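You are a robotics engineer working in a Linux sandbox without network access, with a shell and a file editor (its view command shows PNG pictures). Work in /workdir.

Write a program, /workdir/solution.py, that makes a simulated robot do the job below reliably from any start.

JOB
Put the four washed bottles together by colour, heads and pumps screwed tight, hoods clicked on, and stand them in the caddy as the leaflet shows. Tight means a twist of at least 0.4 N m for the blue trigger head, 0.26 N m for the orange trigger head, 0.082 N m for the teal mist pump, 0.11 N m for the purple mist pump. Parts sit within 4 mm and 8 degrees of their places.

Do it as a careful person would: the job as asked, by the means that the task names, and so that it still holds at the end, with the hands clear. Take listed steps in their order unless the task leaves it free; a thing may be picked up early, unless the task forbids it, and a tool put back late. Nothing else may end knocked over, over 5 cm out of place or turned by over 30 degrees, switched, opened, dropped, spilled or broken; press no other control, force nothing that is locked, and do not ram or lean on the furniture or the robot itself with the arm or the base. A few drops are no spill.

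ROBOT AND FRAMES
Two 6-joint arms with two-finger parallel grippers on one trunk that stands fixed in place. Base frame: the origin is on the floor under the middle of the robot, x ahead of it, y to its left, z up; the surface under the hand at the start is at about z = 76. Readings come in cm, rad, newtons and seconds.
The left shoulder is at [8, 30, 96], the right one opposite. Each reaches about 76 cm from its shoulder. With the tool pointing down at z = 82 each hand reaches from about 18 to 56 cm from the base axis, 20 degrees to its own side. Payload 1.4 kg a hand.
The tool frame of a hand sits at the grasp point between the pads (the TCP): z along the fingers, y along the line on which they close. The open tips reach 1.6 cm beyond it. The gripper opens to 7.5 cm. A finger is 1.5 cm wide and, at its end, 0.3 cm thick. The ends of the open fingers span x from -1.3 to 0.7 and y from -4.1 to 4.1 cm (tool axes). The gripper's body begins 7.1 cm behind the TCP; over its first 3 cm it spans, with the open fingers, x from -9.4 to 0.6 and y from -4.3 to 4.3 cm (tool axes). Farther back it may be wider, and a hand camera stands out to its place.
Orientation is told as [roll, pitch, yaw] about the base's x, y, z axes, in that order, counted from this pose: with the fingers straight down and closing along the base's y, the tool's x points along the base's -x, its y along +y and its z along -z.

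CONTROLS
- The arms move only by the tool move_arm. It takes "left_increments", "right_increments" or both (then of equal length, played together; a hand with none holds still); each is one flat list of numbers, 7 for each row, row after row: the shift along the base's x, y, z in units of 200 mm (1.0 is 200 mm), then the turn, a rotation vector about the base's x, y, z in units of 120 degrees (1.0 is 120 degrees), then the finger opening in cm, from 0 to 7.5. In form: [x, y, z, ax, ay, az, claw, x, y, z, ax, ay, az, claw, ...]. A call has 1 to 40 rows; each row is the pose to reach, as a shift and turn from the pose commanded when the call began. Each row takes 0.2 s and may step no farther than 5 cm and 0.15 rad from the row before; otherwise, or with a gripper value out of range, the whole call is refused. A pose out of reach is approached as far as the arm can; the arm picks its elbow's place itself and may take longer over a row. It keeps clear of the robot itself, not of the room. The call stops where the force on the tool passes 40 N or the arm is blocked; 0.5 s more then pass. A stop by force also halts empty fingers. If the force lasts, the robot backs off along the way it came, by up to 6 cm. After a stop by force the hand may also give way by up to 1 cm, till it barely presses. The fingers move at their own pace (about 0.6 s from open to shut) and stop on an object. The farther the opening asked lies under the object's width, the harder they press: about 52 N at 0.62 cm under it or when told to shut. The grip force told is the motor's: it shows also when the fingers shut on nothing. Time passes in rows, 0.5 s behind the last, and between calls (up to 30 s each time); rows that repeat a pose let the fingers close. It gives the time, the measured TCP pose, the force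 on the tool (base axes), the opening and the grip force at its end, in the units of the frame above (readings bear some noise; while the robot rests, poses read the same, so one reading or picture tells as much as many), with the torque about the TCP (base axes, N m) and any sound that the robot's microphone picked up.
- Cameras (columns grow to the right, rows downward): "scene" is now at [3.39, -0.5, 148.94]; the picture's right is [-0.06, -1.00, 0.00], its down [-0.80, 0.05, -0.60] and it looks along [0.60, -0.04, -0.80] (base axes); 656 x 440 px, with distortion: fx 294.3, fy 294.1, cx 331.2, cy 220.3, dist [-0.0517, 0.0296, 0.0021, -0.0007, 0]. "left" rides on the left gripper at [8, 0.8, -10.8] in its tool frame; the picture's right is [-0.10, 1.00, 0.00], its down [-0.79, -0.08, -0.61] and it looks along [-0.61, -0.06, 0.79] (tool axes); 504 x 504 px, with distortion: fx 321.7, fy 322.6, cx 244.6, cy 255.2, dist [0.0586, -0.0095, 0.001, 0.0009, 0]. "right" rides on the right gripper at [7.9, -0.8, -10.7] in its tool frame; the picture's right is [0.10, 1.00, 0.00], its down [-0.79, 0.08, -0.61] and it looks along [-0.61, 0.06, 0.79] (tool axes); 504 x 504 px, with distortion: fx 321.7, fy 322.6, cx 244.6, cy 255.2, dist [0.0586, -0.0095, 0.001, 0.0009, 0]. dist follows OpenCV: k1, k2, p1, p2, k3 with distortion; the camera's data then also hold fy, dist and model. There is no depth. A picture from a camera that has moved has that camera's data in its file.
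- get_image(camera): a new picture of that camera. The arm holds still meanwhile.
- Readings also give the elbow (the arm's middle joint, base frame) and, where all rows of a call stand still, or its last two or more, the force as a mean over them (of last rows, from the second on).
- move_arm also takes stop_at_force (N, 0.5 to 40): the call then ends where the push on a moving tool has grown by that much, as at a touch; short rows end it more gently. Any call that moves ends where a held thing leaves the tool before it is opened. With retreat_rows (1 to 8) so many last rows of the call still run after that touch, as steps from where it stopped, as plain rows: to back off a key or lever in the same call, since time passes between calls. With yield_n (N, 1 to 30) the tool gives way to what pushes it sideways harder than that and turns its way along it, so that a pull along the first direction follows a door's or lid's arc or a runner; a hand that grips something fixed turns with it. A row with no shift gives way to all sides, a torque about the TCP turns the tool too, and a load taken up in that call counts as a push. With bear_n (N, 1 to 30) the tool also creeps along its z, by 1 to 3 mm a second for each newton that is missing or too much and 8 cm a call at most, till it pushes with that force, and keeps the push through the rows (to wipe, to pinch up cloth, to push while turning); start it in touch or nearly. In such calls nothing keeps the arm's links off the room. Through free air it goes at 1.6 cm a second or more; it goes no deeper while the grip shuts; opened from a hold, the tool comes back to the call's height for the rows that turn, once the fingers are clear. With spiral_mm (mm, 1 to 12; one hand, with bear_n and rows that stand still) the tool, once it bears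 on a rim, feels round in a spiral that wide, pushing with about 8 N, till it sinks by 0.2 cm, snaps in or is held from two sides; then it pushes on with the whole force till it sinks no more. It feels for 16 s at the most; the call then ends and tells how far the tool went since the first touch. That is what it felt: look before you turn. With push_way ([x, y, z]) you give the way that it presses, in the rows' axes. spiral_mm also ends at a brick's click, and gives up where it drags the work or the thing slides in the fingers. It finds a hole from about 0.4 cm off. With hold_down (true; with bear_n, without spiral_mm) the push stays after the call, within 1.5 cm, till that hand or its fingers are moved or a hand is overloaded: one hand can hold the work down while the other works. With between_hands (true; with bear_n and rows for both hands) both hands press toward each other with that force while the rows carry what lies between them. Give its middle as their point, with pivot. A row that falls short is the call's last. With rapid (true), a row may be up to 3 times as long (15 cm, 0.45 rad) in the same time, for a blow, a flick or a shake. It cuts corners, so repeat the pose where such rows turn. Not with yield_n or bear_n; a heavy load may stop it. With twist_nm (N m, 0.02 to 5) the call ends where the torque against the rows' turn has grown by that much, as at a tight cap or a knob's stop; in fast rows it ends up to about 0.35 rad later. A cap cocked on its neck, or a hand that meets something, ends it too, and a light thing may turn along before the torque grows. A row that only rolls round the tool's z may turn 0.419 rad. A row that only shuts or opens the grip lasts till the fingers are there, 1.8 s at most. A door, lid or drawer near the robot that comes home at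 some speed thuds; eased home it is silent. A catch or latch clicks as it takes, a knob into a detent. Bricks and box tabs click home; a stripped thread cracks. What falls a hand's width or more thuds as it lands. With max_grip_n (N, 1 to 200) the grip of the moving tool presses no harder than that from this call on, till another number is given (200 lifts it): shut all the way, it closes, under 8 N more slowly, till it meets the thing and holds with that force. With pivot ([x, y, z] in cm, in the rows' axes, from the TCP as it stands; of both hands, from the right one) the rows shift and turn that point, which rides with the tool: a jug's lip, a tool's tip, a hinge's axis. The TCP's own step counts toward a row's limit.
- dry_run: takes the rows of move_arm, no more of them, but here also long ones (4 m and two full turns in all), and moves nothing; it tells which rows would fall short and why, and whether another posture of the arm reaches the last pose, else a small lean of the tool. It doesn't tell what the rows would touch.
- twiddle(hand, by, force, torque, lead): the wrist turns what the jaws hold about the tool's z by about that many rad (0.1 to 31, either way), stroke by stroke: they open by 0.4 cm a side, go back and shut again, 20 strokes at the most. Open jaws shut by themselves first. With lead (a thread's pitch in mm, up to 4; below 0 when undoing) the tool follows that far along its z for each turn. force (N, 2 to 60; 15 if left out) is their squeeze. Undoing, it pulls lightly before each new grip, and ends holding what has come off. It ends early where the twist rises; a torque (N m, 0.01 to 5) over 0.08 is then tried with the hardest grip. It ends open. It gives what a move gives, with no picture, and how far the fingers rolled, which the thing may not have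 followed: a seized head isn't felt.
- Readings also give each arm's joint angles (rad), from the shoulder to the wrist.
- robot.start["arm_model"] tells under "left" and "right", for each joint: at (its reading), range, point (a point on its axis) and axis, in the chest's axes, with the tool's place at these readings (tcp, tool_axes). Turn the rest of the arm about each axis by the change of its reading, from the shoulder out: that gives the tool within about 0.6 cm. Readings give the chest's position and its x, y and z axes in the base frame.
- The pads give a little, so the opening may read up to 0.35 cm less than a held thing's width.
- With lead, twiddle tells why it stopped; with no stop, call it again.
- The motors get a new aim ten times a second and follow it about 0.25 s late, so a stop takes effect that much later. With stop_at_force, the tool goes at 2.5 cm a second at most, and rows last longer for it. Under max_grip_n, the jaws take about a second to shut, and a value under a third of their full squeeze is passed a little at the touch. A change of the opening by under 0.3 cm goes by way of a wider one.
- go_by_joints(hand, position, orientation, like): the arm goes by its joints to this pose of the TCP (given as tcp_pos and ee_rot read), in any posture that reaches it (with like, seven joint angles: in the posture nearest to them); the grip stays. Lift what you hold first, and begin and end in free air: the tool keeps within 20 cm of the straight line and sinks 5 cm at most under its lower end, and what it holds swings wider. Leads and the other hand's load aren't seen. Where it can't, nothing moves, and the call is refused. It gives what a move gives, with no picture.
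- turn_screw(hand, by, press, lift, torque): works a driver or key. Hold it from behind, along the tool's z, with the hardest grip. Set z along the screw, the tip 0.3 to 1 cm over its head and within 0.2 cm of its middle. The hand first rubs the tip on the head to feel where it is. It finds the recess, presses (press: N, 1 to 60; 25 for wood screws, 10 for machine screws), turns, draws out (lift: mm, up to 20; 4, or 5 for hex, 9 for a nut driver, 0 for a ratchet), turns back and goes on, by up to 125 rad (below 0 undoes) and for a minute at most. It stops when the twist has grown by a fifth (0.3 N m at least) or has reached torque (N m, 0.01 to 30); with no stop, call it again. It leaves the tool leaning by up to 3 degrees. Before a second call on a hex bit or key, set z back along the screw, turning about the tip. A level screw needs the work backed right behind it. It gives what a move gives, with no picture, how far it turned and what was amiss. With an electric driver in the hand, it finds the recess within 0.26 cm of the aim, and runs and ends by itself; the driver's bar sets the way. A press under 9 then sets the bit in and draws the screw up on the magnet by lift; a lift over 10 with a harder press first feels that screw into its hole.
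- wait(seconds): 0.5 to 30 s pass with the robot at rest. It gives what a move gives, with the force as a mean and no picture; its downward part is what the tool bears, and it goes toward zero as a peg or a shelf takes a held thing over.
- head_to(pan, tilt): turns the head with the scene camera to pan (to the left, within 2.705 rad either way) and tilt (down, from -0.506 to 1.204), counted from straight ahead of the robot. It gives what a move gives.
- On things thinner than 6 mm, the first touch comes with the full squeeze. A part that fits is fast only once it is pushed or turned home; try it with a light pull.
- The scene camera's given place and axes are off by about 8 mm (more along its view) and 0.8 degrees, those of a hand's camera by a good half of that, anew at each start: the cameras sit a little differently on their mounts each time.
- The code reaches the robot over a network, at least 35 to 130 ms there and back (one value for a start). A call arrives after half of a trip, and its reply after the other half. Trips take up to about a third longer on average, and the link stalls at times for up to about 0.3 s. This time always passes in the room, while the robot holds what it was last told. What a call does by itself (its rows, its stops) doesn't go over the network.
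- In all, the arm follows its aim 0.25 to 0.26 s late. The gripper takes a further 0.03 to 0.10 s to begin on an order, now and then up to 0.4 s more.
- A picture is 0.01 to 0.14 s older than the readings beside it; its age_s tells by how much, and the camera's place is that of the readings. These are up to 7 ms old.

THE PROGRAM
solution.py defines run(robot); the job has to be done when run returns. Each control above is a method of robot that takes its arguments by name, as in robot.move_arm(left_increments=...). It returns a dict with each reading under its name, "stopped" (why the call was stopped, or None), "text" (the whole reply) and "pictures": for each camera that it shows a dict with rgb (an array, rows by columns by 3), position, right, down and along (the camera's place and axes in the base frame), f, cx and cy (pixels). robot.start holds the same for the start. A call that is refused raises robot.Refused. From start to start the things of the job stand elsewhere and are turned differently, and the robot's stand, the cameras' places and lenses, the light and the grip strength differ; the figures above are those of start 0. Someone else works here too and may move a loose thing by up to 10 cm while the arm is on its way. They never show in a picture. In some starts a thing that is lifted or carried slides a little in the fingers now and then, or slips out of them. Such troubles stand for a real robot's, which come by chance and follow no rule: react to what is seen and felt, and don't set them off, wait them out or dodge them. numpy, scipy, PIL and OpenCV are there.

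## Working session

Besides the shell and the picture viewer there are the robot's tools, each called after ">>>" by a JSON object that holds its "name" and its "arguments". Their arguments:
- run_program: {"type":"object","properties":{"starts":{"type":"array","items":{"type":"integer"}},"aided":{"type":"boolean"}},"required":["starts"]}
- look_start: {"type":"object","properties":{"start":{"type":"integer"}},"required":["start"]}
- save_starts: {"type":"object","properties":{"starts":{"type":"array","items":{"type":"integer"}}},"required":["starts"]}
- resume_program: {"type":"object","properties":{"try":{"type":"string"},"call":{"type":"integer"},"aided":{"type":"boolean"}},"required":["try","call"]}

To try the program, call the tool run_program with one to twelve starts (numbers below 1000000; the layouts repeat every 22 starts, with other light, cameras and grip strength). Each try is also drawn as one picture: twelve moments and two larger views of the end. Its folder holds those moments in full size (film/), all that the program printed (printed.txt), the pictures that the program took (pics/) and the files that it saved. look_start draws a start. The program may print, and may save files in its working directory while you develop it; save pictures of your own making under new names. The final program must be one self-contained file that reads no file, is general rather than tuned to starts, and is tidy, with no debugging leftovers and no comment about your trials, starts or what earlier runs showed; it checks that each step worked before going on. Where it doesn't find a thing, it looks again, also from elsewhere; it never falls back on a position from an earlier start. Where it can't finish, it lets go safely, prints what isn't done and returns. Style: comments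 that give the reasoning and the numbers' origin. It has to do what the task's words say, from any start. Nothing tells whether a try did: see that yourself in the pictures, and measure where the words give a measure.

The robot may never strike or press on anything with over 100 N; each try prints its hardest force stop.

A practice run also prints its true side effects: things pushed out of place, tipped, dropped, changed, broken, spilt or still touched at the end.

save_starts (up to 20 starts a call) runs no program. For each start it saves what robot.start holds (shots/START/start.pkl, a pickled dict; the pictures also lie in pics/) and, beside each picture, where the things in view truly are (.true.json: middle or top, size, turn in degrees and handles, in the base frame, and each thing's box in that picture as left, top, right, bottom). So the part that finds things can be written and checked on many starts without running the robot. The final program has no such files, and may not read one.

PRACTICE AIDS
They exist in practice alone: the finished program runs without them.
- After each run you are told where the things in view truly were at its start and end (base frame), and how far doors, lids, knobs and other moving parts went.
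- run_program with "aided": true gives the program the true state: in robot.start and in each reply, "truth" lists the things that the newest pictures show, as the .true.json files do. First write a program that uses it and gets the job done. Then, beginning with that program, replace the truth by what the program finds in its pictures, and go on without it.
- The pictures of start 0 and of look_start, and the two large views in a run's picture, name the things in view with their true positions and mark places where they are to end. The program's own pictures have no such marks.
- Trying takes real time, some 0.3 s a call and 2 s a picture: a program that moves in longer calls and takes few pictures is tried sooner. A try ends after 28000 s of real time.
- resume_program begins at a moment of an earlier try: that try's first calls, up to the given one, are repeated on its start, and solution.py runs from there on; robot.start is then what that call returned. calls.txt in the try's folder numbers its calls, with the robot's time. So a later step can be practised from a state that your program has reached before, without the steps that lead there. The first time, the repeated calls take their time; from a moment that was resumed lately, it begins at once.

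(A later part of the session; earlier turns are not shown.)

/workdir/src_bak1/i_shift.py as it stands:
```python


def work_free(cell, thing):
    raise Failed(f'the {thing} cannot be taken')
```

```bash
cd /workdir; cat src/i_shift.py
```

```text
# ---------------------------------------------------------------------------------------------
# Getting a thing out from under a rack or out of a corner. If the fingers can get hold of it, a
# random tree finds a way out for both. If not, it is pushed toward where they can, with the shut
# fingertips or with the tube of a held pump or head, which reaches much farther in. A push is
# foreseen only roughly, so the robot looks and plans anew after each.
# ---------------------------------------------------------------------------------------------

class Field:
    """The distance from some shapes on a grid, for quick tests of very many poses."""

    STEP, REACH = 0.2, 1.8

    def __init__(self, shapes, low, high, floor):
        x, y, z = axes = [np.arange(a, b, self.STEP) for a, b in zip(low, high)]
        self.shapes, self.scale = shapes, pose(self.STEP / 2 - np.array(low))[:3] / self.STEP
        self.values = np.full((len(x), len(y), len(z)), self.REACH, np.float16)
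        for along, sheet in zip(x, self.values) if floor else ():
            sheet[:] = np.minimum(z - ground(box([along], y, [0]), 0.2)[:, None], self.REACH)
        for solid, T in ((solid, T) for shape, T in shapes for solid in shape.solids):
            i, j, k = (slice(*np.searchsorted(axis, (c.min() - self.REACH, c.max() + self.REACH)))
                       for axis, c in zip(axes, carry(T, solid.corners).T))
            points = carry(inv(T), box([0], y[j], z[k]))
            for along, sheet in zip(x[i], self.values[i, j, k]):
                sheet[:] = np.minimum(sheet, solid.gap(points + along * T[0, :3]).reshape(sheet.shape))

    def at(self, T, points, slide=0.0, opening=0.0):
        """The distance of each of a body's points, for each of its poses T. See probes for the rest."""
        rows = self.scale @ T
        rows = np.float32(np.concatenate([rows, rows[..., 1:2] * np.reshape(opening, (-1, 1, 1))], 2))
        columns = np.float32(np.c_[points, np.ones(len(points)), np.zeros(len(points)) + slide].T)
        index = 0
        for axis, size in enumerate(self.values.shape):
            index = index * size + (rows[:, axis] @ columns).clip(0, size - 1).astype(np.int32)
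        return np.float32(self.values.ravel()[index])

    def hand(self, arm, T, opening, least, backs=(0,), load=None):
        """The clearance of a hand and its load at tool poses T and backed off from them. Once it
        is under least, it is not worked out further."""
        points, slide, margin = probes(arm.hand)
        if load:
            more = carry(load[1], load[0].skin(0.4))
            points, slide, margin = np.r_[more, points], np.r_[0 * more, slide], np.r_[0 * more[:, 0], margin]
        found, opening = np.full(len(T), 9.0), np.zeros(len(T)) + opening
        for part, back in [*itertools.product((np.s_[::31], np.s_[::6]), backs), (np.s_[:], backs[0])]:
            for i in batches(np.flatnonzero(found > least), 1000, len(T)):
                values = self.at(backed(T[i], back), points[part], slide[part, 1], opening[i])
                found[i] = np.minimum(found[i], (values - margin[part]).min(1))
        return found

    def arm(self, arm, T, opening, least, backs=(0,), load=None):
        """The same for the whole arm, and below zero out of its reach."""
        found, opening = self.hand(arm, T, opening, least, backs, load), np.zeros(len(T)) + opening
        for back in {backs[0], backs[-1]}:
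            for i in batches(np.flatnonzero(found > least), 5000, len(T)):
                q = arm.posture(backed(T[i], back))
                found[i] = np.minimum(found[i], np.where(leeway(q) > 0.07, limb_clearance(arm, q, opening[i], self.shapes), -1))
        return found

    def contact(self, frame, T, points):
        """With this field at frame and a body at poses T: the depth and place of the body's deepest
        point, and the level way out there, which is short on a surface that faces up or down."""
        values = self.at(inv(frame) @ T, points)
        place = at(T, points[values.argmin(1)])
        around = self.at(inv(frame) @ pose(place), 0.3 * np.array([[1, 0, 0], [0, 1, 0], [-1, 0, 0], [0, -1, 0]]))
        return -values.min(1), place, (around[:, :2] - around[:, 2:]) / 0.6

    @cached_property
    def shelter(self):
        """A like field of how far a point has to go sideways till it is free to rise."""
        field, covered = copy.copy(self), np.zeros(self.values.shape[:2], bool)
        field.values = np.zeros_like(self.values)
        for k in reversed(range(self.values.shape[2])):
            covered |= (self.values[..., k] < 0.9) & (k * self.STEP > 2.5)  # the mat itself covers nothing
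            field.values[..., k] = cv2.distanceTransform(np.uint8(covered), cv2.DIST_L2, 3) * self.STEP
        return field


WAY_IN = (0, 1.5, 3, BACK)


def find_way_out(field, thing, picks, margin):
    """One of an arm's picks, and tool poses that take it with the thing out into the open; or None."""
    arm, skin, shelter = picks[0].arm, thing.shape.skin(0.4), field.shelter
    grips, widths = inv(np.array([p.tool for p in picks])), np.array([p.width for p in picks])

    def rooms(T, k):
        return np.c_[field.hand(arm, T, widths[k], 0), field.at(T @ grips[k], skin).min(1)]

    def extend(A, steps, k):
        """Goes along straight moves while they keep the margin, or at least gain on what they start
        with; in steps shorter than a rack's leg is thick. Returns the ends, and which got anywhere."""
        lengths = norm(steps[:, :3], axis=1) + 10 * norm(steps[:, 3:], axis=1)
        ends, before, got, i = A.copy(), rooms(A, k).clip(0), np.zeros(len(A)), np.arange(len(A))
        while len(i):
            far = np.minimum(got[i] + 0.3, lengths[i])
            on = nudged(A[i], steps[i] * (far / lengths[i])[:, None], A[i, :3, 3])
            good = (rooms(on, k[i]) >= np.minimum(margin, before[i] + 0.1 * (far[:, None] - 1))).all(1)
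            i = i[good]
            ends[i], got[i] = on[good], far[good]
            i = i[got[i] < lengths[i]]
        return ends, (got > 0.8) & (field.arm(arm, ends, widths[k], 0) > 0)

    def still_in(T, k):
        depths = np.c_[shelter.at(T @ grips[k], skin), shelter.at(T, probes(arm.hand)[0][::4])]
        return depths.max(1) + 8 * depths.mean(1) + np.maximum(0.9 - rooms(T, k), 0).sum(1)

    T, k, parent = thing.pose @ inv(grips), np.arange(len(picks)), np.full(len(picks), -1)
    handicap = 0.5 * (picks[0].merit - np.array([p.merit for p in picks]))
    costs, tries = still_in(T, k) + handicap, np.zeros(len(T))
    for _ in range(50):
        # A place that was tried grows dearer, so that the tree also spreads out of dead ends.
        places = np.unique(T[:, :3, 3] // 2.5, axis=0, return_inverse=True)[1].ravel()
        i = np.argsort(costs + 3 * np.bincount(places, tries)[places] + RNG.exponential(1, len(T)))
        i = i[np.sort(np.unique(places[i], return_index=True)[1])[:30]]
        tries[i] += 1
        i = np.resize(i, 360)
        turns = RNG.normal(size=(len(i), 3)) * RNG.choice([[0, 0, 0], [0, 0, 0], [0, 0, 0.3], [0.15] * 3], len(i))
        ways = RNG.normal(size=(len(i), 3)) * RNG.choice([[1, 1, 0.7], [1, 1, 0.2], [1, 0.1, 0.1], [0.1, 1, 0.1]], len(i))
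        new, good = extend(T[i], np.c_[unit(ways) * RNG.uniform(1, 6, (len(i), 1)), turns], k[i])
        i, new = i[good], new[good]
        left = still_in(new, k[i])
        T, k, parent = np.r_[T, new], np.r_[k, k[i]], np.r_[parent, i]
        costs, tries = np.r_[costs, left + handicap[k[i]]], np.r_[tries, 0 * left]
        if (left == 0).any():
            break
    else:
        return None
    trail = [len(T) - len(new) + np.argmin(handicap[k[i]] + 99 * (left > 0))]
    while parent[trail[0]] >= 0:
        trail.insert(0, parent[trail[0]])
    # Shortcuts: from each pose on to the last one that it reaches straight.
    way, n = [], 0
    while n < len(trail) - 1:
        here, later = T[[trail[n]] * (len(trail) - n - 1)], T[trail[n + 1:]]
        ends, good = extend(here, step_between(here, later, here[:, :3, 3]), k[trail[n + 1:]])
        n += 1 + np.flatnonzero(good & np.isclose(ends, later).all((1, 2))).max(initial=0)
        way.append(T[trail[n]])
    return picks[k[trail[0]]], way


def draw_out(cell, thing, pick, way):
    """Follows a way out in short stages. The mat with all on it moves at some 10 N, too little to
    tell from friction; but the soft arm lags by a centimetre at that, and so shows a catch."""
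    arm, planned = pick.arm, thing.pose @ pick.tool
    grasp(cell, thing, pick)
    trail, start = [arm.pose], arm.pose
    # The way is one past the furniture, so it shifts with the hand but does not turn with it.
    way = [pose(T[:3, 3] - planned[:3, 3] + start[:3, 3], T[:3, :3] @ planned[:3, :3].T @ start[:3, :3]) for T in way]
    for A, B in itertools.pairwise([start] + way):
        for T in blend(A, B, np.linspace(0, 1, int(norm((B - A)[:3, 3]) / 1.5) + 2)[1:]):
            stopped = cell.line(arm, T, 0.25, stop_at_force=20)
            lag = step_between(arm.pose, T, T[:3, 3])
            cell.note('text', 'lag', lag, arm.force)
            if stopped or norm(lag[:3]) > 1.1 or norm(lag[3:]) > 4.5 * DEG:
                for back in reversed(trail):
                    cell.line(arm, back, 0.25, stop_at_force=25)
                let_go(cell, arm)
                raise Failed(f'the {thing} is caught on something')
            trail.append(arm.pose)
    see_held(cell, arm, look(cell, arm))
    if not lift_needed(cell, thing, thing.pose):  # it has swivelled in the fingers
        touch_down(cell, arm, 3)
        let_go(cell, arm)


class Outlook:
    """For poses of a thing on the mat: how far it has to slide and turn, round all that is in its
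    way, till it lies open to a grasp. Where a hand can take hold of it, the rest counts half."""

    STEPS, HALF = np.array([0.7, 0.7, 10 * DEG]), 26  # such a turn moves its ends about a step far

    def __init__(self, field, thing, arms):
        self.thing, span, skin = copy.copy(thing), range(-self.HALF, self.HALF + 1), footprint(thing)
        x, y, yaw = (box(span, span, range(36)) * self.STEPS).T
        T = nudged(thing.pose, np.c_[x, y, np.zeros((len(x), 3)), yaw], thing.middle)
        free = np.concatenate([field.at(part, skin).min(1) > 0.12 for part in np.array_split(T, 80)])
        free &= at(T, thing.shape.centre)[:, 0] > BENCH_X[0] + 7
        grasps = Grasps(thing.shape, thing.pose, 8000)
        grasps.keep((above_bench(thing.pose @ grasps.tool, grasps.opening) > 0.3) & (grasps.opening - grasps.width > 0.8))
        grasps.keep(np.argsort(-grasps.merit - RNG.uniform(0, 4, len(grasps.tool)))[:500])
        grasps.keep(grasps.fits('left', thing.shape, slice(None)) > 0.25)
        # Random grasps at random poses, most of them near by. Neighbours pool their trials.
        near = free * np.exp(-np.hypot(x, y) / 6)
        i, k = RNG.choice(len(T), 120000, p=near / near.sum()), RNG.integers(len(grasps.tool), size=120000)
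        works = np.max([field.arm(arm, T[i] @ grasps.tool[k], grasps.opening[k], 0.35, WAY_IN) for arm in arms], 0) > 0.35
        self.toll = np.where(free, 0, 12.0).reshape(len(span), -1, 36)
        hits, trials = (ndimage.gaussian_filter(np.bincount(i, w, len(T)).reshape(self.toll.shape), 0.8, mode='wrap').ravel()
                        for w in (works, np.ones(len(i))))
        ease, far = free * ramp(hits / (trials + 0.5), 0.01, 0.06), np.full(len(T), 99.0)
        for i in np.array_split(np.flatnonzero(ease == 1), 40):
            far[i[field.shelter.at(T[i], skin).max(1) == 0]] = 0
        self.far = self.flood(self.flood(far) * (1 - ease / 2)).reshape(self.toll.shape)

    def flood(self, far):
        far, before = far.reshape(self.toll.shape), None
        steps = self.STEPS[0] * norm(np.mgrid[-1:2, -1:2, -1:2], axis=0)
        while not np.array_equal(far, before):
            before = far
            far = np.minimum(far, ndimage.grey_erosion(far + self.toll, structure=-steps, mode='wrap'))
        return far.ravel()

    def __call__(self, T):
        shift, turn = at(T, self.thing.shape.centre) - self.thing.middle, T @ inv(self.thing.pose)
        cells = np.stack([shift[..., 0], shift[..., 1], np.arctan2(turn[..., 1, 0], turn[..., 0, 0])], -1) / self.STEPS
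        return ndimage.map_coordinates(self.far, np.moveaxis(cells + [self.HALF, self.HALF, 0], -1, 0), order=1, mode='grid-wrap')


def footprint(thing):
    """Points of a thing along its outline as seen from above, raised just clear of what it lies on."""
    points = carry(thing.pose, thing.shape.skin(0.2))
    points = points[np.argsort(points[:, 2])] + (0.45 - np.min(points[:, 2] - ground(points))) * UP
    cells, lowest = np.unique(points[:, :2] // 0.3 @ [1, 1j], return_index=True)
    return carry(inv(thing.pose), points[lowest[~np.isin(cells + np.c_[[1, -1, 1j, -1j]], cells).all(0)]])


def give_way(shape, T, depth, place, normal, stroke, friction):
    """Poses of a thing on the mat after a contact has moved it out by depth. It slides as if it
    rested on a ring of 2.5 cm; the contact sticks to the stroke as far as friction allows."""
    radius, middle, normal = 2.5, at(T, shape.centre), unit(normal)
    lever, along = (place - middle)[:, 1::-1] * [-1, 1] / radius, normal[:, ::-1] * [-1, 1]
    sticking = stroke - lever * (np.sum(lever * stroke, 1) / (1 + np.sum(lever ** 2, 1)))[:, None]
    slant = np.sum(sticking * along, 1) / np.maximum(np.sum(sticking * normal, 1), 1e-3)
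    force = normal + along * np.clip(slant, -friction, friction)[:, None]
    moment = np.sum(lever * force, 1)
    size = np.clip(depth, 0, 0.5) / np.maximum(1 + moment * np.sum(lever * normal, 1), 0.5)
    return nudged(T, size[:, None] * np.c_[force, np.zeros((len(T), 3)), moment / radius], middle)


class Pusher:
    """Level strokes at a thing by one arm, with its fingertips or the tube that it holds."""

    BACKS, LENGTHS = WAY_IN + (7, 9), np.arange(1, 10)

    def __init__(self, field, arm, thing):
        self.field, self.arm, self.thing = field, arm, thing
        self.own = Field([(thing.shape, HOME)], thing.shape.low - 2, thing.shape.high + 2, False)
        self.opening, self.tip = arm.opening * bool(arm.held), pushing_tip(arm)
        points, slide, _ = probes(arm.hand)
        self.points = (points + self.opening * slide)[points[:, 2] > -4][::4]
        if arm.held:
            self.points = np.r_[self.points, np.linspace(self.tip, arm.grip[:3, 3], 45)]
        self.tools, self.merits = self.find_poses()

    def find_poses(self, count=15000):
        """Tool poses with the tip low round the thing, to which the hand can come in, and their
        merits. Tight places are found by varying the poses that fit near by."""
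        arm, spot = self.arm, self.thing.middle
        tips = spot + RNG.normal(0, 6, (count, 3))
        tips[:, 2] = ground(tips) + RNG.uniform(0.45, 2.8, count)
        around, tilt, roll = RNG.uniform(0, [2 * np.pi, 65 * DEG, 2 * np.pi], (count, 3)).T
        T = pose(tips) @ spin(2, around) @ spin(1, tilt) @ spin(2, roll) @ TOOL_DOWN
        for _ in range(5):
            tips = T[:, :3, 3] - ground(T[:, :3, 3])[:, None] * UP
            T, tips = T[tips[:, 2] < 2.8] @ pose(-self.tip), tips[tips[:, 2] < 2.8]
            gap = self.field.arm(arm, T, self.opening, 0.3, self.BACKS, arm.load)
            merits = comfort(arm, T, leeway(arm.posture(T)), gap - 0.2)
            best = np.argsort(-merits - 99 * (gap > 0.3))[:np.sum(gap > 0.3)]
            # One for each small cell and side that the hand comes from.
            best = best[np.unique(np.c_[tips[best] // [0.8, 0.8, 0.8], T[best, :2, 2] > 0], axis=0, return_index=True)[1]]
            found, T = (T[best], merits[best]), T[best] @ pose(self.tip)
            if len(T):
                near = np.argsort(norm(T[:, :3, 3] - spot, axis=1) * RNG.random(len(T)))
                again = T[near[np.arange(count) % min(len(T), 2000)]]
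                T = np.r_[T, nudged(again, RNG.normal(size=(count, 6)) * [0.8, 0.8, 0.4, 0.12, 0.12, 0.2], again[:, :3, 3])]
        return found

    def foresee(self, start, tools, ways):
        """Where strokes from tools along ways leave the thing after each of LENGTHS, and whether it
        has jammed by then or the pusher would ride up on it."""
        shape, skin = self.thing.shape, footprint(self.thing)
        T, stuck, found = np.tile(start, (len(tools), 1, 1)), np.zeros(len(tools), bool), []
        least = min(self.field.at(start[None], skin).min() - 0.1, -0.03)
        for far in np.arange(0.25, self.LENGTHS[-1] + 0.1, 0.25):
            hand = shifted(tools, far * ways + 0.3 * UP)  # a touch counts only if the hand may be a little high
            for _ in range(2):
                depth, place, normal = self.own.contact(T, hand, self.points)
                T = give_way(shape, T, depth + 0.15, place, -normal, ways[:, :2], 0.5)
                deep, spot, out = self.field.contact(HOME, T, skin)
                T = give_way(shape, T, deep + 0.1, spot, out, ways[:, :2], 0)
            stuck = (stuck | (self.own.contact(T, hand, self.points)[0] > 0.15) | (depth > 0) & (norm(normal, axis=1) < 0.5)
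                     | (self.field.at(T, skin).min(1) < least))
            found += [(T, stuck)] * (far in self.LENGTHS)
        return [np.stack(column, 1) for column in zip(*found)]

    def strokes(self, start, outlook, count):
        """The best pushes on the thing at pose start: how far it then still has to go, what they
        cost in risk, and the arguments of push()."""
        arm, own, local = self.arm, self.own, inv(start) @ self.tools
        i = np.flatnonzero(own.at(local, self.points).min(1) < 1.3)
        i = i[own.hand(arm, local[i], self.opening, 0.35, WAY_IN, arm.load) > 0.35]
        i = i[RNG.integers(len(i), size=4 * count)] if len(i) else i
        ways = at(spin(2, RNG.uniform(0, 2 * np.pi, len(i))), [1, 0, 0])
        meets = own.at(inv(start) @ shifted(self.tools[i], 1.2 * ways + 0.3 * UP), self.points).min(1) < 0.2
        i, ways = i[meets][:count], ways[meets][:count]
        if not len(i):
            return []
        gap = np.full((len(i), len(self.LENGTHS) + 1), 0.8)
        for n, far in enumerate(self.LENGTHS):
            k, gap[:, n + 1] = gap[:, n] > 0.3, gap[:, n]
            ends = shifted(self.tools[i[k]], far * ways[k])
            gap[k, n + 1] = np.minimum(gap[k, n], self.field.arm(arm, ends, self.opening, 0.3, load=arm.load))
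        risks = np.where(gap[:, 1:] > 0.3, 3 + 0.1 * self.LENGTHS - 0.3 * self.merits[i, None] - gap[:, 1:], 99).clip(0.5)
        outcomes, stuck = self.foresee(start, self.tools[i], ways)
        k = np.argsort((outlook(outcomes) + 99 * stuck + risks).min(1))[:50]
        # Of these, those are best that also work from a little aside.
        shaken = nudged(np.repeat(self.tools[i[k]], 6, 0), RNG.normal(size=(6 * len(k), 6)) * [0.25, 0.25, 0.1, 0, 0, 0], UP)
        others, jams = self.foresee(start, shaken, np.repeat(ways[k], 6, 0))
        left = outlook(others).reshape(len(k), 6, -1).mean(1)
        risks = risks[k] + 99 * stuck[k] + 6 * jams.reshape(len(k), 6, -1).mean(1)
        return [(left[j, n], risks[j, n], (arm, self.tools[i[k[j]]], self.LENGTHS[n] * ways[k[j]], outcomes[k[j], n]))
                for j, n in enumerate((left + risks).argmin(1)) if risks[j, n] < 99]


def pushing_tip(arm):
    return at(arm.grip, arm.held.shape.low[2] * UP) if arm.held else FINGERTIP * UP


def find_push(cell, field, thing, arms):
    """The arguments of a push that brings a thing well on its way, or of the first of several that
    do. None if no push helps."""
    outlook, pushers = Outlook(field, thing, cell.arms.values()), [Pusher(field, arm, thing) for arm in arms]
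    now = outlook(thing.pose[None])[0]
    queue, seen, count, best = [(now, 0, 0, thing.pose, None)], set(), itertools.count(1), (np.inf, None)
    for tried in range(40):
        if not queue or best[0] < now + 0.1 * tried:
            break
        _, _, spent, start, first = heapq.heappop(queue)
        for left, risk, move in (s for pusher in pushers for s in pusher.strokes(start, outlook, 300 if first else 900)):
            key = tuple(carry(move[3], np.array([-3 * UP, 3 * UP]))[:, :2].ravel() // 1)
            if left < now - 1:
                best = min(best, (left + spent + risk, first or move), key=lambda b: b[0])
            if key not in seen:
                seen.add(key)
                heapq.heappush(queue, (left + spent + risk, next(count), spent + risk, move[3], first or move))
    cell.note('text', 'OUTLOOK', now, best[0], tried)
    return best[1]


def push(cell, thing, arm, T, stroke, outcome):
    cell.note('text', 'PUSH', thing, arm.hand, at(T, pushing_tip(arm)), T[:3, 2], stroke, outcome[:3, 3], outcome[:3, 2])
    tip, opening = at(T, pushing_tip(arm)), arm.opening * bool(arm.held)

    def way_out(start):
        return clearance(arm, arm.posture(np.array([backed(start, back) for back in WAY_IN])), opening,
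                         cell.scenery(thing), arm.load).min()
    thing.pushes += 1
    approach(cell, arm, thing, lambda: T, opening)
    T = shifted(T, tip - at(T, pushing_tip(arm)))
    if way_out(T) < 0 or thing.shape.gap(thing.pose, tip[None])[0] < 0.1:
        raise Failed(f'the {thing} lies otherwise than it seemed')
    come_in(cell, arm, T)
    thing.pose, thing.missing, thing.inspected = outcome, True, False
    cell.line(arm, shifted(T, stroke), stop_at_force=12)
    # Back along the stroke it might take the thing along again, so it goes only as far as it must.
    clear = next((A for A in blend(arm.pose, T, np.linspace(0.1, 1, 7)) if way_out(A) > 0.3), T)
    cell.line(arm, clear, stop_at_force=20)
    arm.refuge = backed(clear, BACK)
    retreat(cell, arm)
    view = cell.hand_view(arm)
    if arm.held:
        see_held(cell, arm, view)
    refit(cell, thing, [view], resting(thing, 0.8, 10), 6, 0.86)
    find_missing(cell)
    if thing.missing:
        raise Failed(f'the {thing} is lost')


def field_round(cell, thing):
    level(thing)
    x, y, _ = thing.middle
    return Field(cell.scenery(thing), (x - 32, y - 32, BENCH_TOP - 0.5), (x + 32, y + 32, 104), True)


def find_draw(cell, field, thing, arms, least):
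    """The arguments of draw_out() with a grasp that has that much room, or None."""
    choices = []
    for arm in arms:
        picks = []
        for _ in range(4):
            grasps = Grasps(thing.shape, thing.pose, 40000)
            grasps.keep(field.arm(arm, thing.pose @ grasps.tool, grasps.opening, least, WAY_IN) > least)
            picks += find_picks(arm, thing.shape, thing.pose, 0, standing_by(cell, arm, thing), grasps, 20)[:4]
        choices += [sorted(picks, key=lambda p: -p.merit)] * bool(picks)
    for margin, picks in itertools.product((0.6, 2 * least), sorted(choices, key=lambda picks: -picks[0].merit)):
        found = find_way_out(field, thing, picks, margin)
        if found:
            return found


def work_free(cell, thing):
    """One move toward freeing a thing that no grasp can lift straight up."""
    if (lift_needed(cell, thing, thing.pose) or 0) > 3:
        raise Failed(f'no grasp reaches the {thing}')
    field = field_round(cell, thing)
    found = find_draw(cell, field, thing, cell.free_arms(), 0.12)
    if found:
        return draw_out(cell, thing, *found)
    found = find_push(cell, field, thing, cell.free_arms())
    if not found:
        raise Failed(f'neither a grasp nor a push frees the {thing}')
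    push(cell, thing, *found)


def prod(cell, arm):
    """Before a held pump or head goes into its bottle, its tube serves to push out what lies stuck
    of the next colour, or of one that had to be put off. Returns whether it has made a push."""
    colours = list(CLOSURE)[:list(CLOSURE).index(arm.held.colour) + 2]
    for thing in cell.things:
        if thing.colour not in colours or thing is arm.held or thing.missing or thing.standing or thing.pushes > 15:
            continue
        lift = lift_needed(cell, thing, thing.pose)
        if lift and any(find_picks(a, thing.shape, thing.pose, lift, standing_by(cell, a, thing),
                                   Grasps(thing.shape, thing.pose, 20000), 1) for a in cell.arms.values()):
            continue
        field = field_round(cell, thing)
        if not find_draw(cell, field, thing, cell.arms.values(), 0.25):
            inspect(cell, thing)
            found = find_push(cell, field, thing, [arm])
            if found:
                push(cell, thing, *found)
                return True
    return False
```

```bash
cd /workdir; cat src/h_hands.py src/g_track.py
```

```text
# ---------------------------------------------------------------------------------------------
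# Taking a thing and setting it down. A picture before each touch and after each grasp puts the
# thing's pose right as that hand sees it, so that what is left of the arm's error cancels.
# ---------------------------------------------------------------------------------------------

def creep(cell, arm, T, force=20):
    """A straight move among things. Joint friction alone reads as up to 15 N."""
    stopped = cell.line(arm, T, stop_at_force=force)
    if stopped:
        raise Failed(f'the {arm.hand} hand met something: {stopped}')


def touch_down(cell, arm, force):
    """Sinks till the hand presses down with that force."""
    cell.move(arm, [[0] * 6] * 4, bear_n=force, push_way=[0, 0, -1])


def approach(cell, arm, thing, where, opening):
    """Brings the hand to BACK short of the pose that where() gives. It looks from farther off
    first, in case someone has moved the thing to where the hand is going."""
    park(cell, cell.other(arm))
    hovers = arm.posture(np.array([shifted(backed(where(), back), rise * UP)
                                   for back, rise in ((10, 4), (12, 1), (7, 5), (9, 0), (4, 4), (BACK, 0))]))
    gap = [clearance(arm, hovers, jaws, surroundings(cell, arm), arm.load) for jaws in (opening, arm.opening)]
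    if np.min(gap, 0).max() < 0.8 and not arm.held:
        cell.jaws(arm, opening)
        gap.pop()
    travel(cell, arm, hovers[np.argmax(np.where(leeway(hovers) > 0.04, np.min(gap, 0).clip(max=0.8), -9))])
    if not arm.held:
        cell.jaws(arm, opening)
    see_resting(cell, arm, thing, look(cell, arm))
    travel(cell, arm, arm.posture(backed(where(), BACK)))
    arm.refuge, view = arm.pose, look(cell, arm)
    see_resting(cell, arm, thing, view)
    if arm.held:
        see_held(cell, arm, view)


def come_in(cell, arm, T):
    """The joints' friction is the same all along a straight way, so the hand settles on the way in."""
    cell.line(arm, backed(T, BACK - 1))
    cell.line(arm, backed(T, 2.4))
    cell.settle(arm, backed(T, 2.4))
    creep(cell, arm, T)
    cell.settle(arm, T, 0.12)


def grasp(cell, thing, pick):
    arm = pick.arm
    cell.note('pick', thing, pick)
    approach(cell, arm, thing, lambda: thing.pose @ pick.tool, pick.opening)
    T = thing.pose @ pick.tool
    if room(arm, T[None], np.array([pick.opening]), np.array([pick.width]), 0, cell.scenery(thing))[0] < 0:
        raise Failed(f'the {thing} lies otherwise than it seemed')
    arm.pick = pick
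    come_in(cell, arm, T)
    # Shutting centres the thing between the pads.
    grip = inv(arm.pose) @ thing.pose
    cell.jaws(arm, 0)
    thing.stationed = False
    if not max(SHUT, pick.width - 0.45) < arm.opening < pick.width + 0.25:
        thing.missing = True
        raise Failed(f'the fingers missed the {thing}')
    arm.held, arm.grip, arm.refuge = thing, pose((grip - inv(pick.tool))[:3, 3] * [1, 0, 1]) @ inv(pick.tool), None
    arm.locate()


def take(cell, thing, pick):
    grasp(cell, thing, pick)
    creep(cell, pick.arm, shifted(pick.arm.pose, pick.lift * UP), 25)
    see_held(cell, pick.arm, look(cell, pick.arm))


def let_go(cell, arm):
    thing, arm.held = arm.held, None
    arm.refuge = backed(arm.pose, BACK)
    cell.jaws(arm, arm.pick.opening)
    arm.pick = None
    cell.line(arm, backed(arm.pose, BACK), partly=True)
    see_resting(cell, arm, thing, look(cell, arm))


def bring(cell, arm, goal, drop, base=None, exactly=False):
    """Takes what is held to drop over the goal, which may be a place on another thing, the base.
    Returns the tool's pose for the goal itself."""
    goal, thing = inv(base.pose) @ goal if base else goal, arm.held
    foot = thing.shape.low[2] * UP  # the point that goes in first

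    def place():
        return (base.pose if base else HOME) @ goal
    park(cell, cell.other(arm))
    travel(cell, arm, arm.posture(shifted(place() @ inv(arm.grip), (drop + 0.8) * UP)))
    arm.refuge = arm.pose
    for _ in range(3):
        if exactly:
            seen = sight(cell, arm, base, place() @ inv(arm.grip))
        else:
            view = look(cell, arm)
            seen = see_held(cell, arm, view) or not base
            if base:
                see_resting(cell, arm, base, view)
        if not seen:
            raise Failed(f'the {thing} does not show in the fingers')
        error = at(place(), foot) - at(thing.pose, foot)
        cell.settle(arm, shifted(place() @ inv(arm.grip), drop * UP), 0.08 if exactly else 0.12, at(arm.grip, foot))
        if norm(error[:2]) < 1 and angle(place()[:3, 2], thing.pose[:3, 2]) < 3 * DEG:
            break
    return place() @ inv(arm.grip)


def put_down(cell, arm, goal):
    T = bring(cell, arm, goal, 3)
    creep(cell, arm, shifted(T, 0.6 * UP))
    cell.settle(arm, shifted(T, 0.5 * UP), 0.15)
    creep(cell, arm, shifted(T, 0.1 * UP))
    touch_down(cell, arm, 3)
    let_go(cell, arm)


def unload(cell, arm):
    """Lets go of something that is held in an unknown way, low over a clear part of the mat."""
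    x, y, around, tilt = RNG.uniform([-11, -30, 0, 0], [9, 32, 2 * np.pi, 0.6], (1500, 4)).T
    T = pose(np.c_[x, y, 0 * x + MAT_TOP + 3.5]) @ spin(2, around) @ spin(1, tilt) @ TOOL_DOWN
    free = gaps(T[:, :3, 3], cell.scenery(), 10, False)
    T = T[np.argmax(free + 30 * np.minimum(reachable(arm, T, np.zeros(len(T)), 14), 0.15))]
    park(cell, cell.other(arm))
    cell.line(arm, shifted(arm.pose, 6 * UP), partly=True, stop_at_force=12)
    travel(cell, arm, arm.posture(shifted(T, 14 * UP)))
    cell.line(arm, T, stop_at_force=8)
    if arm.held:
        arm.held.missing = True
    arm.held, arm.pick, arm.snagged = None, None, False
    cell.jaws(arm, 4)
    cell.line(arm, shifted(T, 14 * UP), stop_at_force=20)


def set_aside(cell, arm, goal=None):
    """Sets down what is held: where it serves the goal, else where it rests well, else anyhow."""
    def choices():
        onward = stopovers(cell, arm.held, goal)
        yield onward
        yield stopovers(cell, arm.held, onward if goal else None)
        yield stopovers(cell, arm.held)
        T, _ = on_mat(cell, arm.held, 4000, RNG.uniform([40, -180], [140, 180], (500, 2)))
        yield Goal(T, 3, -12 * abs(T[:, 2, 2]), stopover=True)
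    place = next((p for p in (find_place(cell, arm, c) for c in choices()) if p is not None), None)
    if place is None:
        return unload(cell, arm)
    put_down(cell, arm, place)


def advance(cell, thing, goal):
    """The Pick that takes a thing right to the goal. If there is none yet, it moves the thing on by
    one stage and returns None."""
    if cell.holder(thing):
        return set_aside(cell, cell.holder(thing), goal)
    inspect(cell, thing)
    pick, direct = find_route(cell, thing, goal)
    if direct:
        return pick
    if not pick:
        return work_free(cell, thing)
    take(cell, thing, pick)
    put_down(cell, pick.arm, pick.goal)


def fetch(cell, thing, goal):
    """Gets a thing into a hand that can set it at the goal. Returns that arm and the pose to use."""
    for _ in range(16):
        arm = cell.holder(thing)
        place = find_place(cell, arm, goal) if arm else None
        if place is not None:
            return arm, place
        pick = advance(cell, thing, goal)
        if pick:
            take(cell, thing, pick)
    raise Failed(f'no grasp takes the {thing} where it has to go')


def stand(cell, bottle, station):
    put_down(cell, *fetch(cell, bottle, Goal(turned(station), 3)))
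    bottle.stationed = True


def restation(cell, bottle):
    """Stands a bottle that cannot be worked on where it is at the best station elsewhere."""
    poses, _, stays = stations(cell, bottle)
    stand(cell, bottle, poses[min(stays, len(poses) - 1)])


def fetch_for(cell, part, bottle, height, drop, **needs):
    """Like fetch, for a part that goes on a bottle at that height. The bottle is first stood at
    the station that serves this best."""
    def over(poses, merits, count):
        return Goal(turned(poses @ pose(height * UP), count), drop, np.repeat(merits, count), **needs)
    for _ in range(20):
        poses, merits, stays = stations(cell, bottle)
        arm = cell.holder(part)
        place = find_place(cell, arm, over(poses[:1], 0, 48)) if arm and stays else None
        if place is not None:
            return arm, place
        if cell.holder(bottle) or (arm and not stays):
            stand(cell, bottle, poses[np.argmax(merits - 0.08 * norm(poses[:, :3, 3] - part.middle, axis=1))])
            continue
        pick = advance(cell, part, over(poses, merits, 24))
        if pick:
            best = norm(poses[:, :2, 3] - pick.goal[:2, 3], axis=1).argmin()
            take(cell, part, pick) if stays and best == 0 else stand(cell, bottle, poses[best])
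    raise Failed(f'no grasp takes the {part} to its bottle')


# ---------------------------------------------------------------------------------------------
# Keeping track of things that have been found
# ---------------------------------------------------------------------------------------------

def without_spin(thing, cover):
    """A round thing's turn about its own axis does not show, so a fit shall leave it alone."""
    keep = np.eye(6)
    if thing.round:
        keep[3:, 3:] -= 0.99 * np.outer(thing.pose[:3, 2], thing.pose[:3, 2])
    return keep @ cover @ keep.T


def resting(thing, shift, turn):
    """Covariance for a thing that may have moved along its support, but hardly off it."""
    if abs(thing.pose[2, 2]) > 0.995:
        return spread([shift, shift, 0.06], [0.4, 0.4, turn] if thing.kinds[0] == 'body' else [1, 1, turn])
    return spread([shift, shift, 0.15], [turn / 2, turn / 2, turn])


def level(thing):
    """What stands on mat, bench or the caddy's floor is truly upright and at that height, and what
    lies there touches it."""
    floor = CADDY_FLOOR if in_caddy(thing.pose) else ground(thing.middle)
    corners = carry(thing.pose, thing.shape.corners)
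    sunk = np.max(ground(corners) - corners[:, 2])
    if thing.standing and thing.kinds[0] not in TUBE and abs(thing.pose[2, 3] - floor) < 0.6:
        thing.pose = pose([*thing.middle[:2], floor], swing(thing.pose[:3, 2], UP) @ thing.pose[:3, :3])
    elif not thing.standing and abs(sunk) < 0.5:
        thing.pose = shifted(thing.pose, sunk * UP)


def in_view(cell, thing, view, least=30):
    return len(Trace(view, [(thing.shape, thing.pose)], thing.middle, in_the_way(cell, thing), 3).uv) > least


def refit(cell, thing, views, cover, tries=2, least=0.68):
    """Moves a thing's noted pose to where the views show it and returns that Fit, or None if they
    do not show it there."""
    parts, cover = [(thing.shape, thing.pose)], without_spin(thing, cover)
    fit = max((Fit(views, parts, thing.middle, cover, in_the_way(cell, thing), 3) for _ in range(tries)),
              key=lambda f: f.support)
    cell.note('fit', thing, views, fit)
    T = fit.move @ thing.pose
    # A label or deep shade can hide the colour, but then a long, flawless outline is proof enough.
    flawless = fit.count > 80 and fit.support > 0.92
    if fit.count > 20 and fit.support > least and (flawless or any(agreement(cell, v, thing, T) > 0.2 for v in views)):
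        thing.pose, thing.missing = T, False
        return fit


def agreement(cell, view, thing, T):
    """How much of its colour a view shows where a thing at pose T has it; 1 if too little of that is
    in sight. At the right pose this is above 0.25, and nearly always above 0.5."""
    towards = at(inv(T), view.pose[:3, 3]) - thing.shape.centre
    points, white, _ = (table[np.argmax(SIDES @ towards)] for table in looks(thing.shape))
    points = carry(T, points[~white])
    seen = view.shows(points, in_the_way(cell, thing, 0.3) + [(thing.shape, T, -0.1)])
    if seen.sum() < 8 or seen.mean() < 0.4:
        return 1.0
    return lookup(view.paint(thing.colour), view.project(points[seen])[0]).mean()


def check(cell, view):
    """Notes the things that a view shows to be gone from their places."""
    for thing in cell.things:
        if thing.pose is not None and not cell.holder(thing) and agreement(cell, view, thing, thing.pose) < 0.2:
            thing.missing = True
            cell.note('text', thing, 'MISSING')
    return view


def look(cell, arm):
    return check(cell, cell.hand_view(arm))


def see_resting(cell, arm, thing, *views):
    """Finds a thing that should rest about where it is noted; failing that, looks wider and wider.
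    One view tells little about some turns, which a wide search would so leave to chance."""
    level(thing)
    if any(in_view(cell, thing, view) for view in views):
        doubt = arm.doubt(arm.q, thing.middle)
        for shift, turn, tries, least in ((0.15, 1.5, 1, 0.85), (0.3, 4, 2, 0.76), (0.7, 10, 4, 0.66)):
            if refit(cell, thing, views, resting(thing, shift, turn) + doubt, tries, least):
                thing.inspected = least > 0.7
                return
        thing.missing = True
    if thing.missing:
        raise Failed(f'the {thing} is not where it was')


def slack(arm, slide, swivel):
    """Covariance of a held thing. Flat pads fix it sideways, but it can slide along them, swivel
    between them, and roll a little about its own axis."""
    axes, thing = np.kron(np.eye(2), arm.pose[:3, :3]), arm.held
    axes[:3, 3:] = np.cross(arm.pose[:3, :3].T, thing.middle - arm.pose[:3, 3]).T
    cover = axes @ spread([slide, 0.05, slide], [0.7, swivel, 0.7]) @ axes.T
    cover[3:, 3:] += np.outer(thing.pose[:3, 2], thing.pose[:3, 2]) * (0.6 * swivel * DEG) ** 2
    return cover


SLIPS = ((0.1, 1.5, 1, 0.86), (0.25, 5, 2, 0.78), (0.6, 14, 5, 0.68))  # slide, swivel, tries, least support


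def see_held(cell, arm, view):
    for slide, swivel, tries, least in SLIPS if in_view(cell, arm.held, view) else ():
        if refit(cell, arm.held, [view], slack(arm, slide, swivel), tries, least):
            arm.grip = inv(arm.pose) @ arm.held.pose
            return True
    return False


def fit_base(cell, view, base, pivot):
    """Fits what a held thing is to go on or in: a bottle, or else the caddy. None if too little shows."""
    shape, T = (base.shape, base.pose) if base else (CADDY, HOME)
    blockers = [blocker for blocker in in_the_way(cell, base) if blocker[0] is not shape]
    fit = Fit([view], [(shape, T)], pivot, spread(0.2, 0.3), blockers, 3)
    cell.note('text', f'base n{fit.count} sup{fit.support:.2f}', fit.step)
    return fit if fit.count > 60 and fit.support > 0.7 else None


def sight(cell, arm, base, goal=None):
    """Finds exactly how a held thing stands to its base (see fit_base). One camera tells little
    along its line of sight, and a hand's own often does not show the base at all, so the other
    hand looks too. Given the tool's goal it goes where it sees well and is out of the way, else it
    looks from where it is. Returns whether the held thing showed."""
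    thing, other, here = arm.held, cell.other(arm), arm.q
    views = [look(cell, arm)]
    seen = see_held(cell, arm, views[0])
    if not other.parked:
        views.append(look(cell, other))
    views = [v for v in views if (in_view(cell, base, v, 70) if base else fit_base(cell, v, None, thing.middle))]
    if goal is not None and not other.held:
        low = carry(thing.pose, thing.shape.skin(1.2))
        points = np.vstack([low, low[low[:, 2] < low[:, 2].min() + 5] * [1, 1, 0] + (low[:, 2].min() - 2) * UP])
        beside = [part for T in (arm.pose, goal, backed(goal, BACK)) for part in arm.shapes(arm.posture(T), FULL_OPEN)]
        for _ in range(2 - len(views)):
            views += filter(None, [look_at(cell, [other], points, 23, views, [thing, base], beside)])
    if base and views:
        see_resting(cell, other if len(views) > 1 else arm, base, *views)
    elif base and goal is not None:  # the other hand cannot get there, so this one looks from aside
        aside = look_at(cell, [arm], carry(base.pose, base.shape.skin(1.2)), 19, without=[base])
        see_resting(cell, arm, base, *filter(None, [aside]))
        travel(cell, arm, here)
        arm.refuge = arm.pose
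        return see_held(cell, arm, look(cell, arm))
    return compare(cell, arm, base, views) or seen


def compare(cell, arm, base, views):
    """Each view is tied to the base, so that the arms' errors cancel. What it then tells of the
    held thing counts by the weight of its fit, less what the tie leaves open."""
    thing, start, pivot = arm.held, arm.held.pose, arm.held.middle
    doubt = 1.5 * arm.doubt(arm.q, pivot) + spread(0.08, 0.3)
    weight, pull, slips = np.zeros((6, 6)), np.zeros(6), []
    for view in views:
        tie = in_view(cell, thing, view) and fit_base(cell, view, base, pivot)
        if not tie:
            continue
        view.pose = inv(tie.move) @ view.pose
        sure = np.linalg.inv(np.linalg.inv(tie.weight + tie.prior) + spread(0.03, 0.2))
        for slide, swivel, tries, least in SLIPS[:2]:  # its own hand has seen any larger slip
            fit = refit(cell, thing, [view], slack(arm, slide, swivel) + doubt, tries + 1, least - 0.04)
            if fit:
                share = sure @ np.linalg.inv(sure + fit.weight)
                weight += share @ fit.weight
                pull += share @ (fit.weight + fit.prior) @ step_between(start, thing.pose, pivot)
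                thing.pose, slips = start, slips + [(slide, swivel)]
                break
    if slips:
        # Part of the difference is the arm's error, the rest lies in the grip.
        loose = slack(arm, *max(slips))
        cover = np.linalg.inv(weight + np.linalg.inv(without_spin(thing, loose + doubt)))
        seen = nudged(start, cover @ pull, pivot)
        cell.note('text', 'COMPARE', len(slips), max(slips), cover @ pull * [1, 1, 1, 57, 57, 57], np.sqrt(np.diag(cover)) * [1, 1, 1, 57, 57, 57])
        arm.learn(arm.q, seen @ inv(arm.grip), np.linalg.inv(cover + loose + spread(0.1, 1)), pivot)
        arm.grip = inv(arm.tool(arm.q)) @ seen
        arm.locate()
    return bool(slips)


def inspect(cell, thing):
    """What lies is seen from close by and from two sides before a grasp is chosen for it; a hood
    from both its ends."""
    if thing.standing or thing.inspected:
        return
    views, hood = [], thing.kinds == ('hood',)
    for way in (1, -1):
        points, side = carry(thing.pose, thing.shape.skin(1.5)), hood * way * thing.pose[:3, 2]
        views += filter(None, [look_at(cell, cell.arms.values(), points, 19, views, [thing], side=side)])
    if views and not refit(cell, thing, views, spread(0.35, 5), 3):
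        thing.missing = True
        raise Failed(f'the {thing} is not where it was')
    if hood:
        set_right_way_round(cell, thing, views)
    thing.inspected = True


def find_missing(cell):
    """Looks for what is gone from its place: from the head, then round where it was, then elsewhere."""
    lost = [thing for thing in cell.things if thing.missing]
    if not lost:
        return
    hints = [thing.middle for thing in lost if thing.pose is not None]
    for thing in lost:
        thing.pose = None
    cell.wary = True
    try:
        park(cell, *cell.arms.values())
        views = [check(cell, cell.scene_view())]
        for x, y, _ in hints[:2]:
            views += filter(None, [look_at(cell, cell.arms.values(), area((x - 9, x + 9), (y - 9, y + 9)), 27, views)])
    finally:
        cell.wary = False
    survey(cell, [thing for thing in cell.things if thing.missing], views)
```

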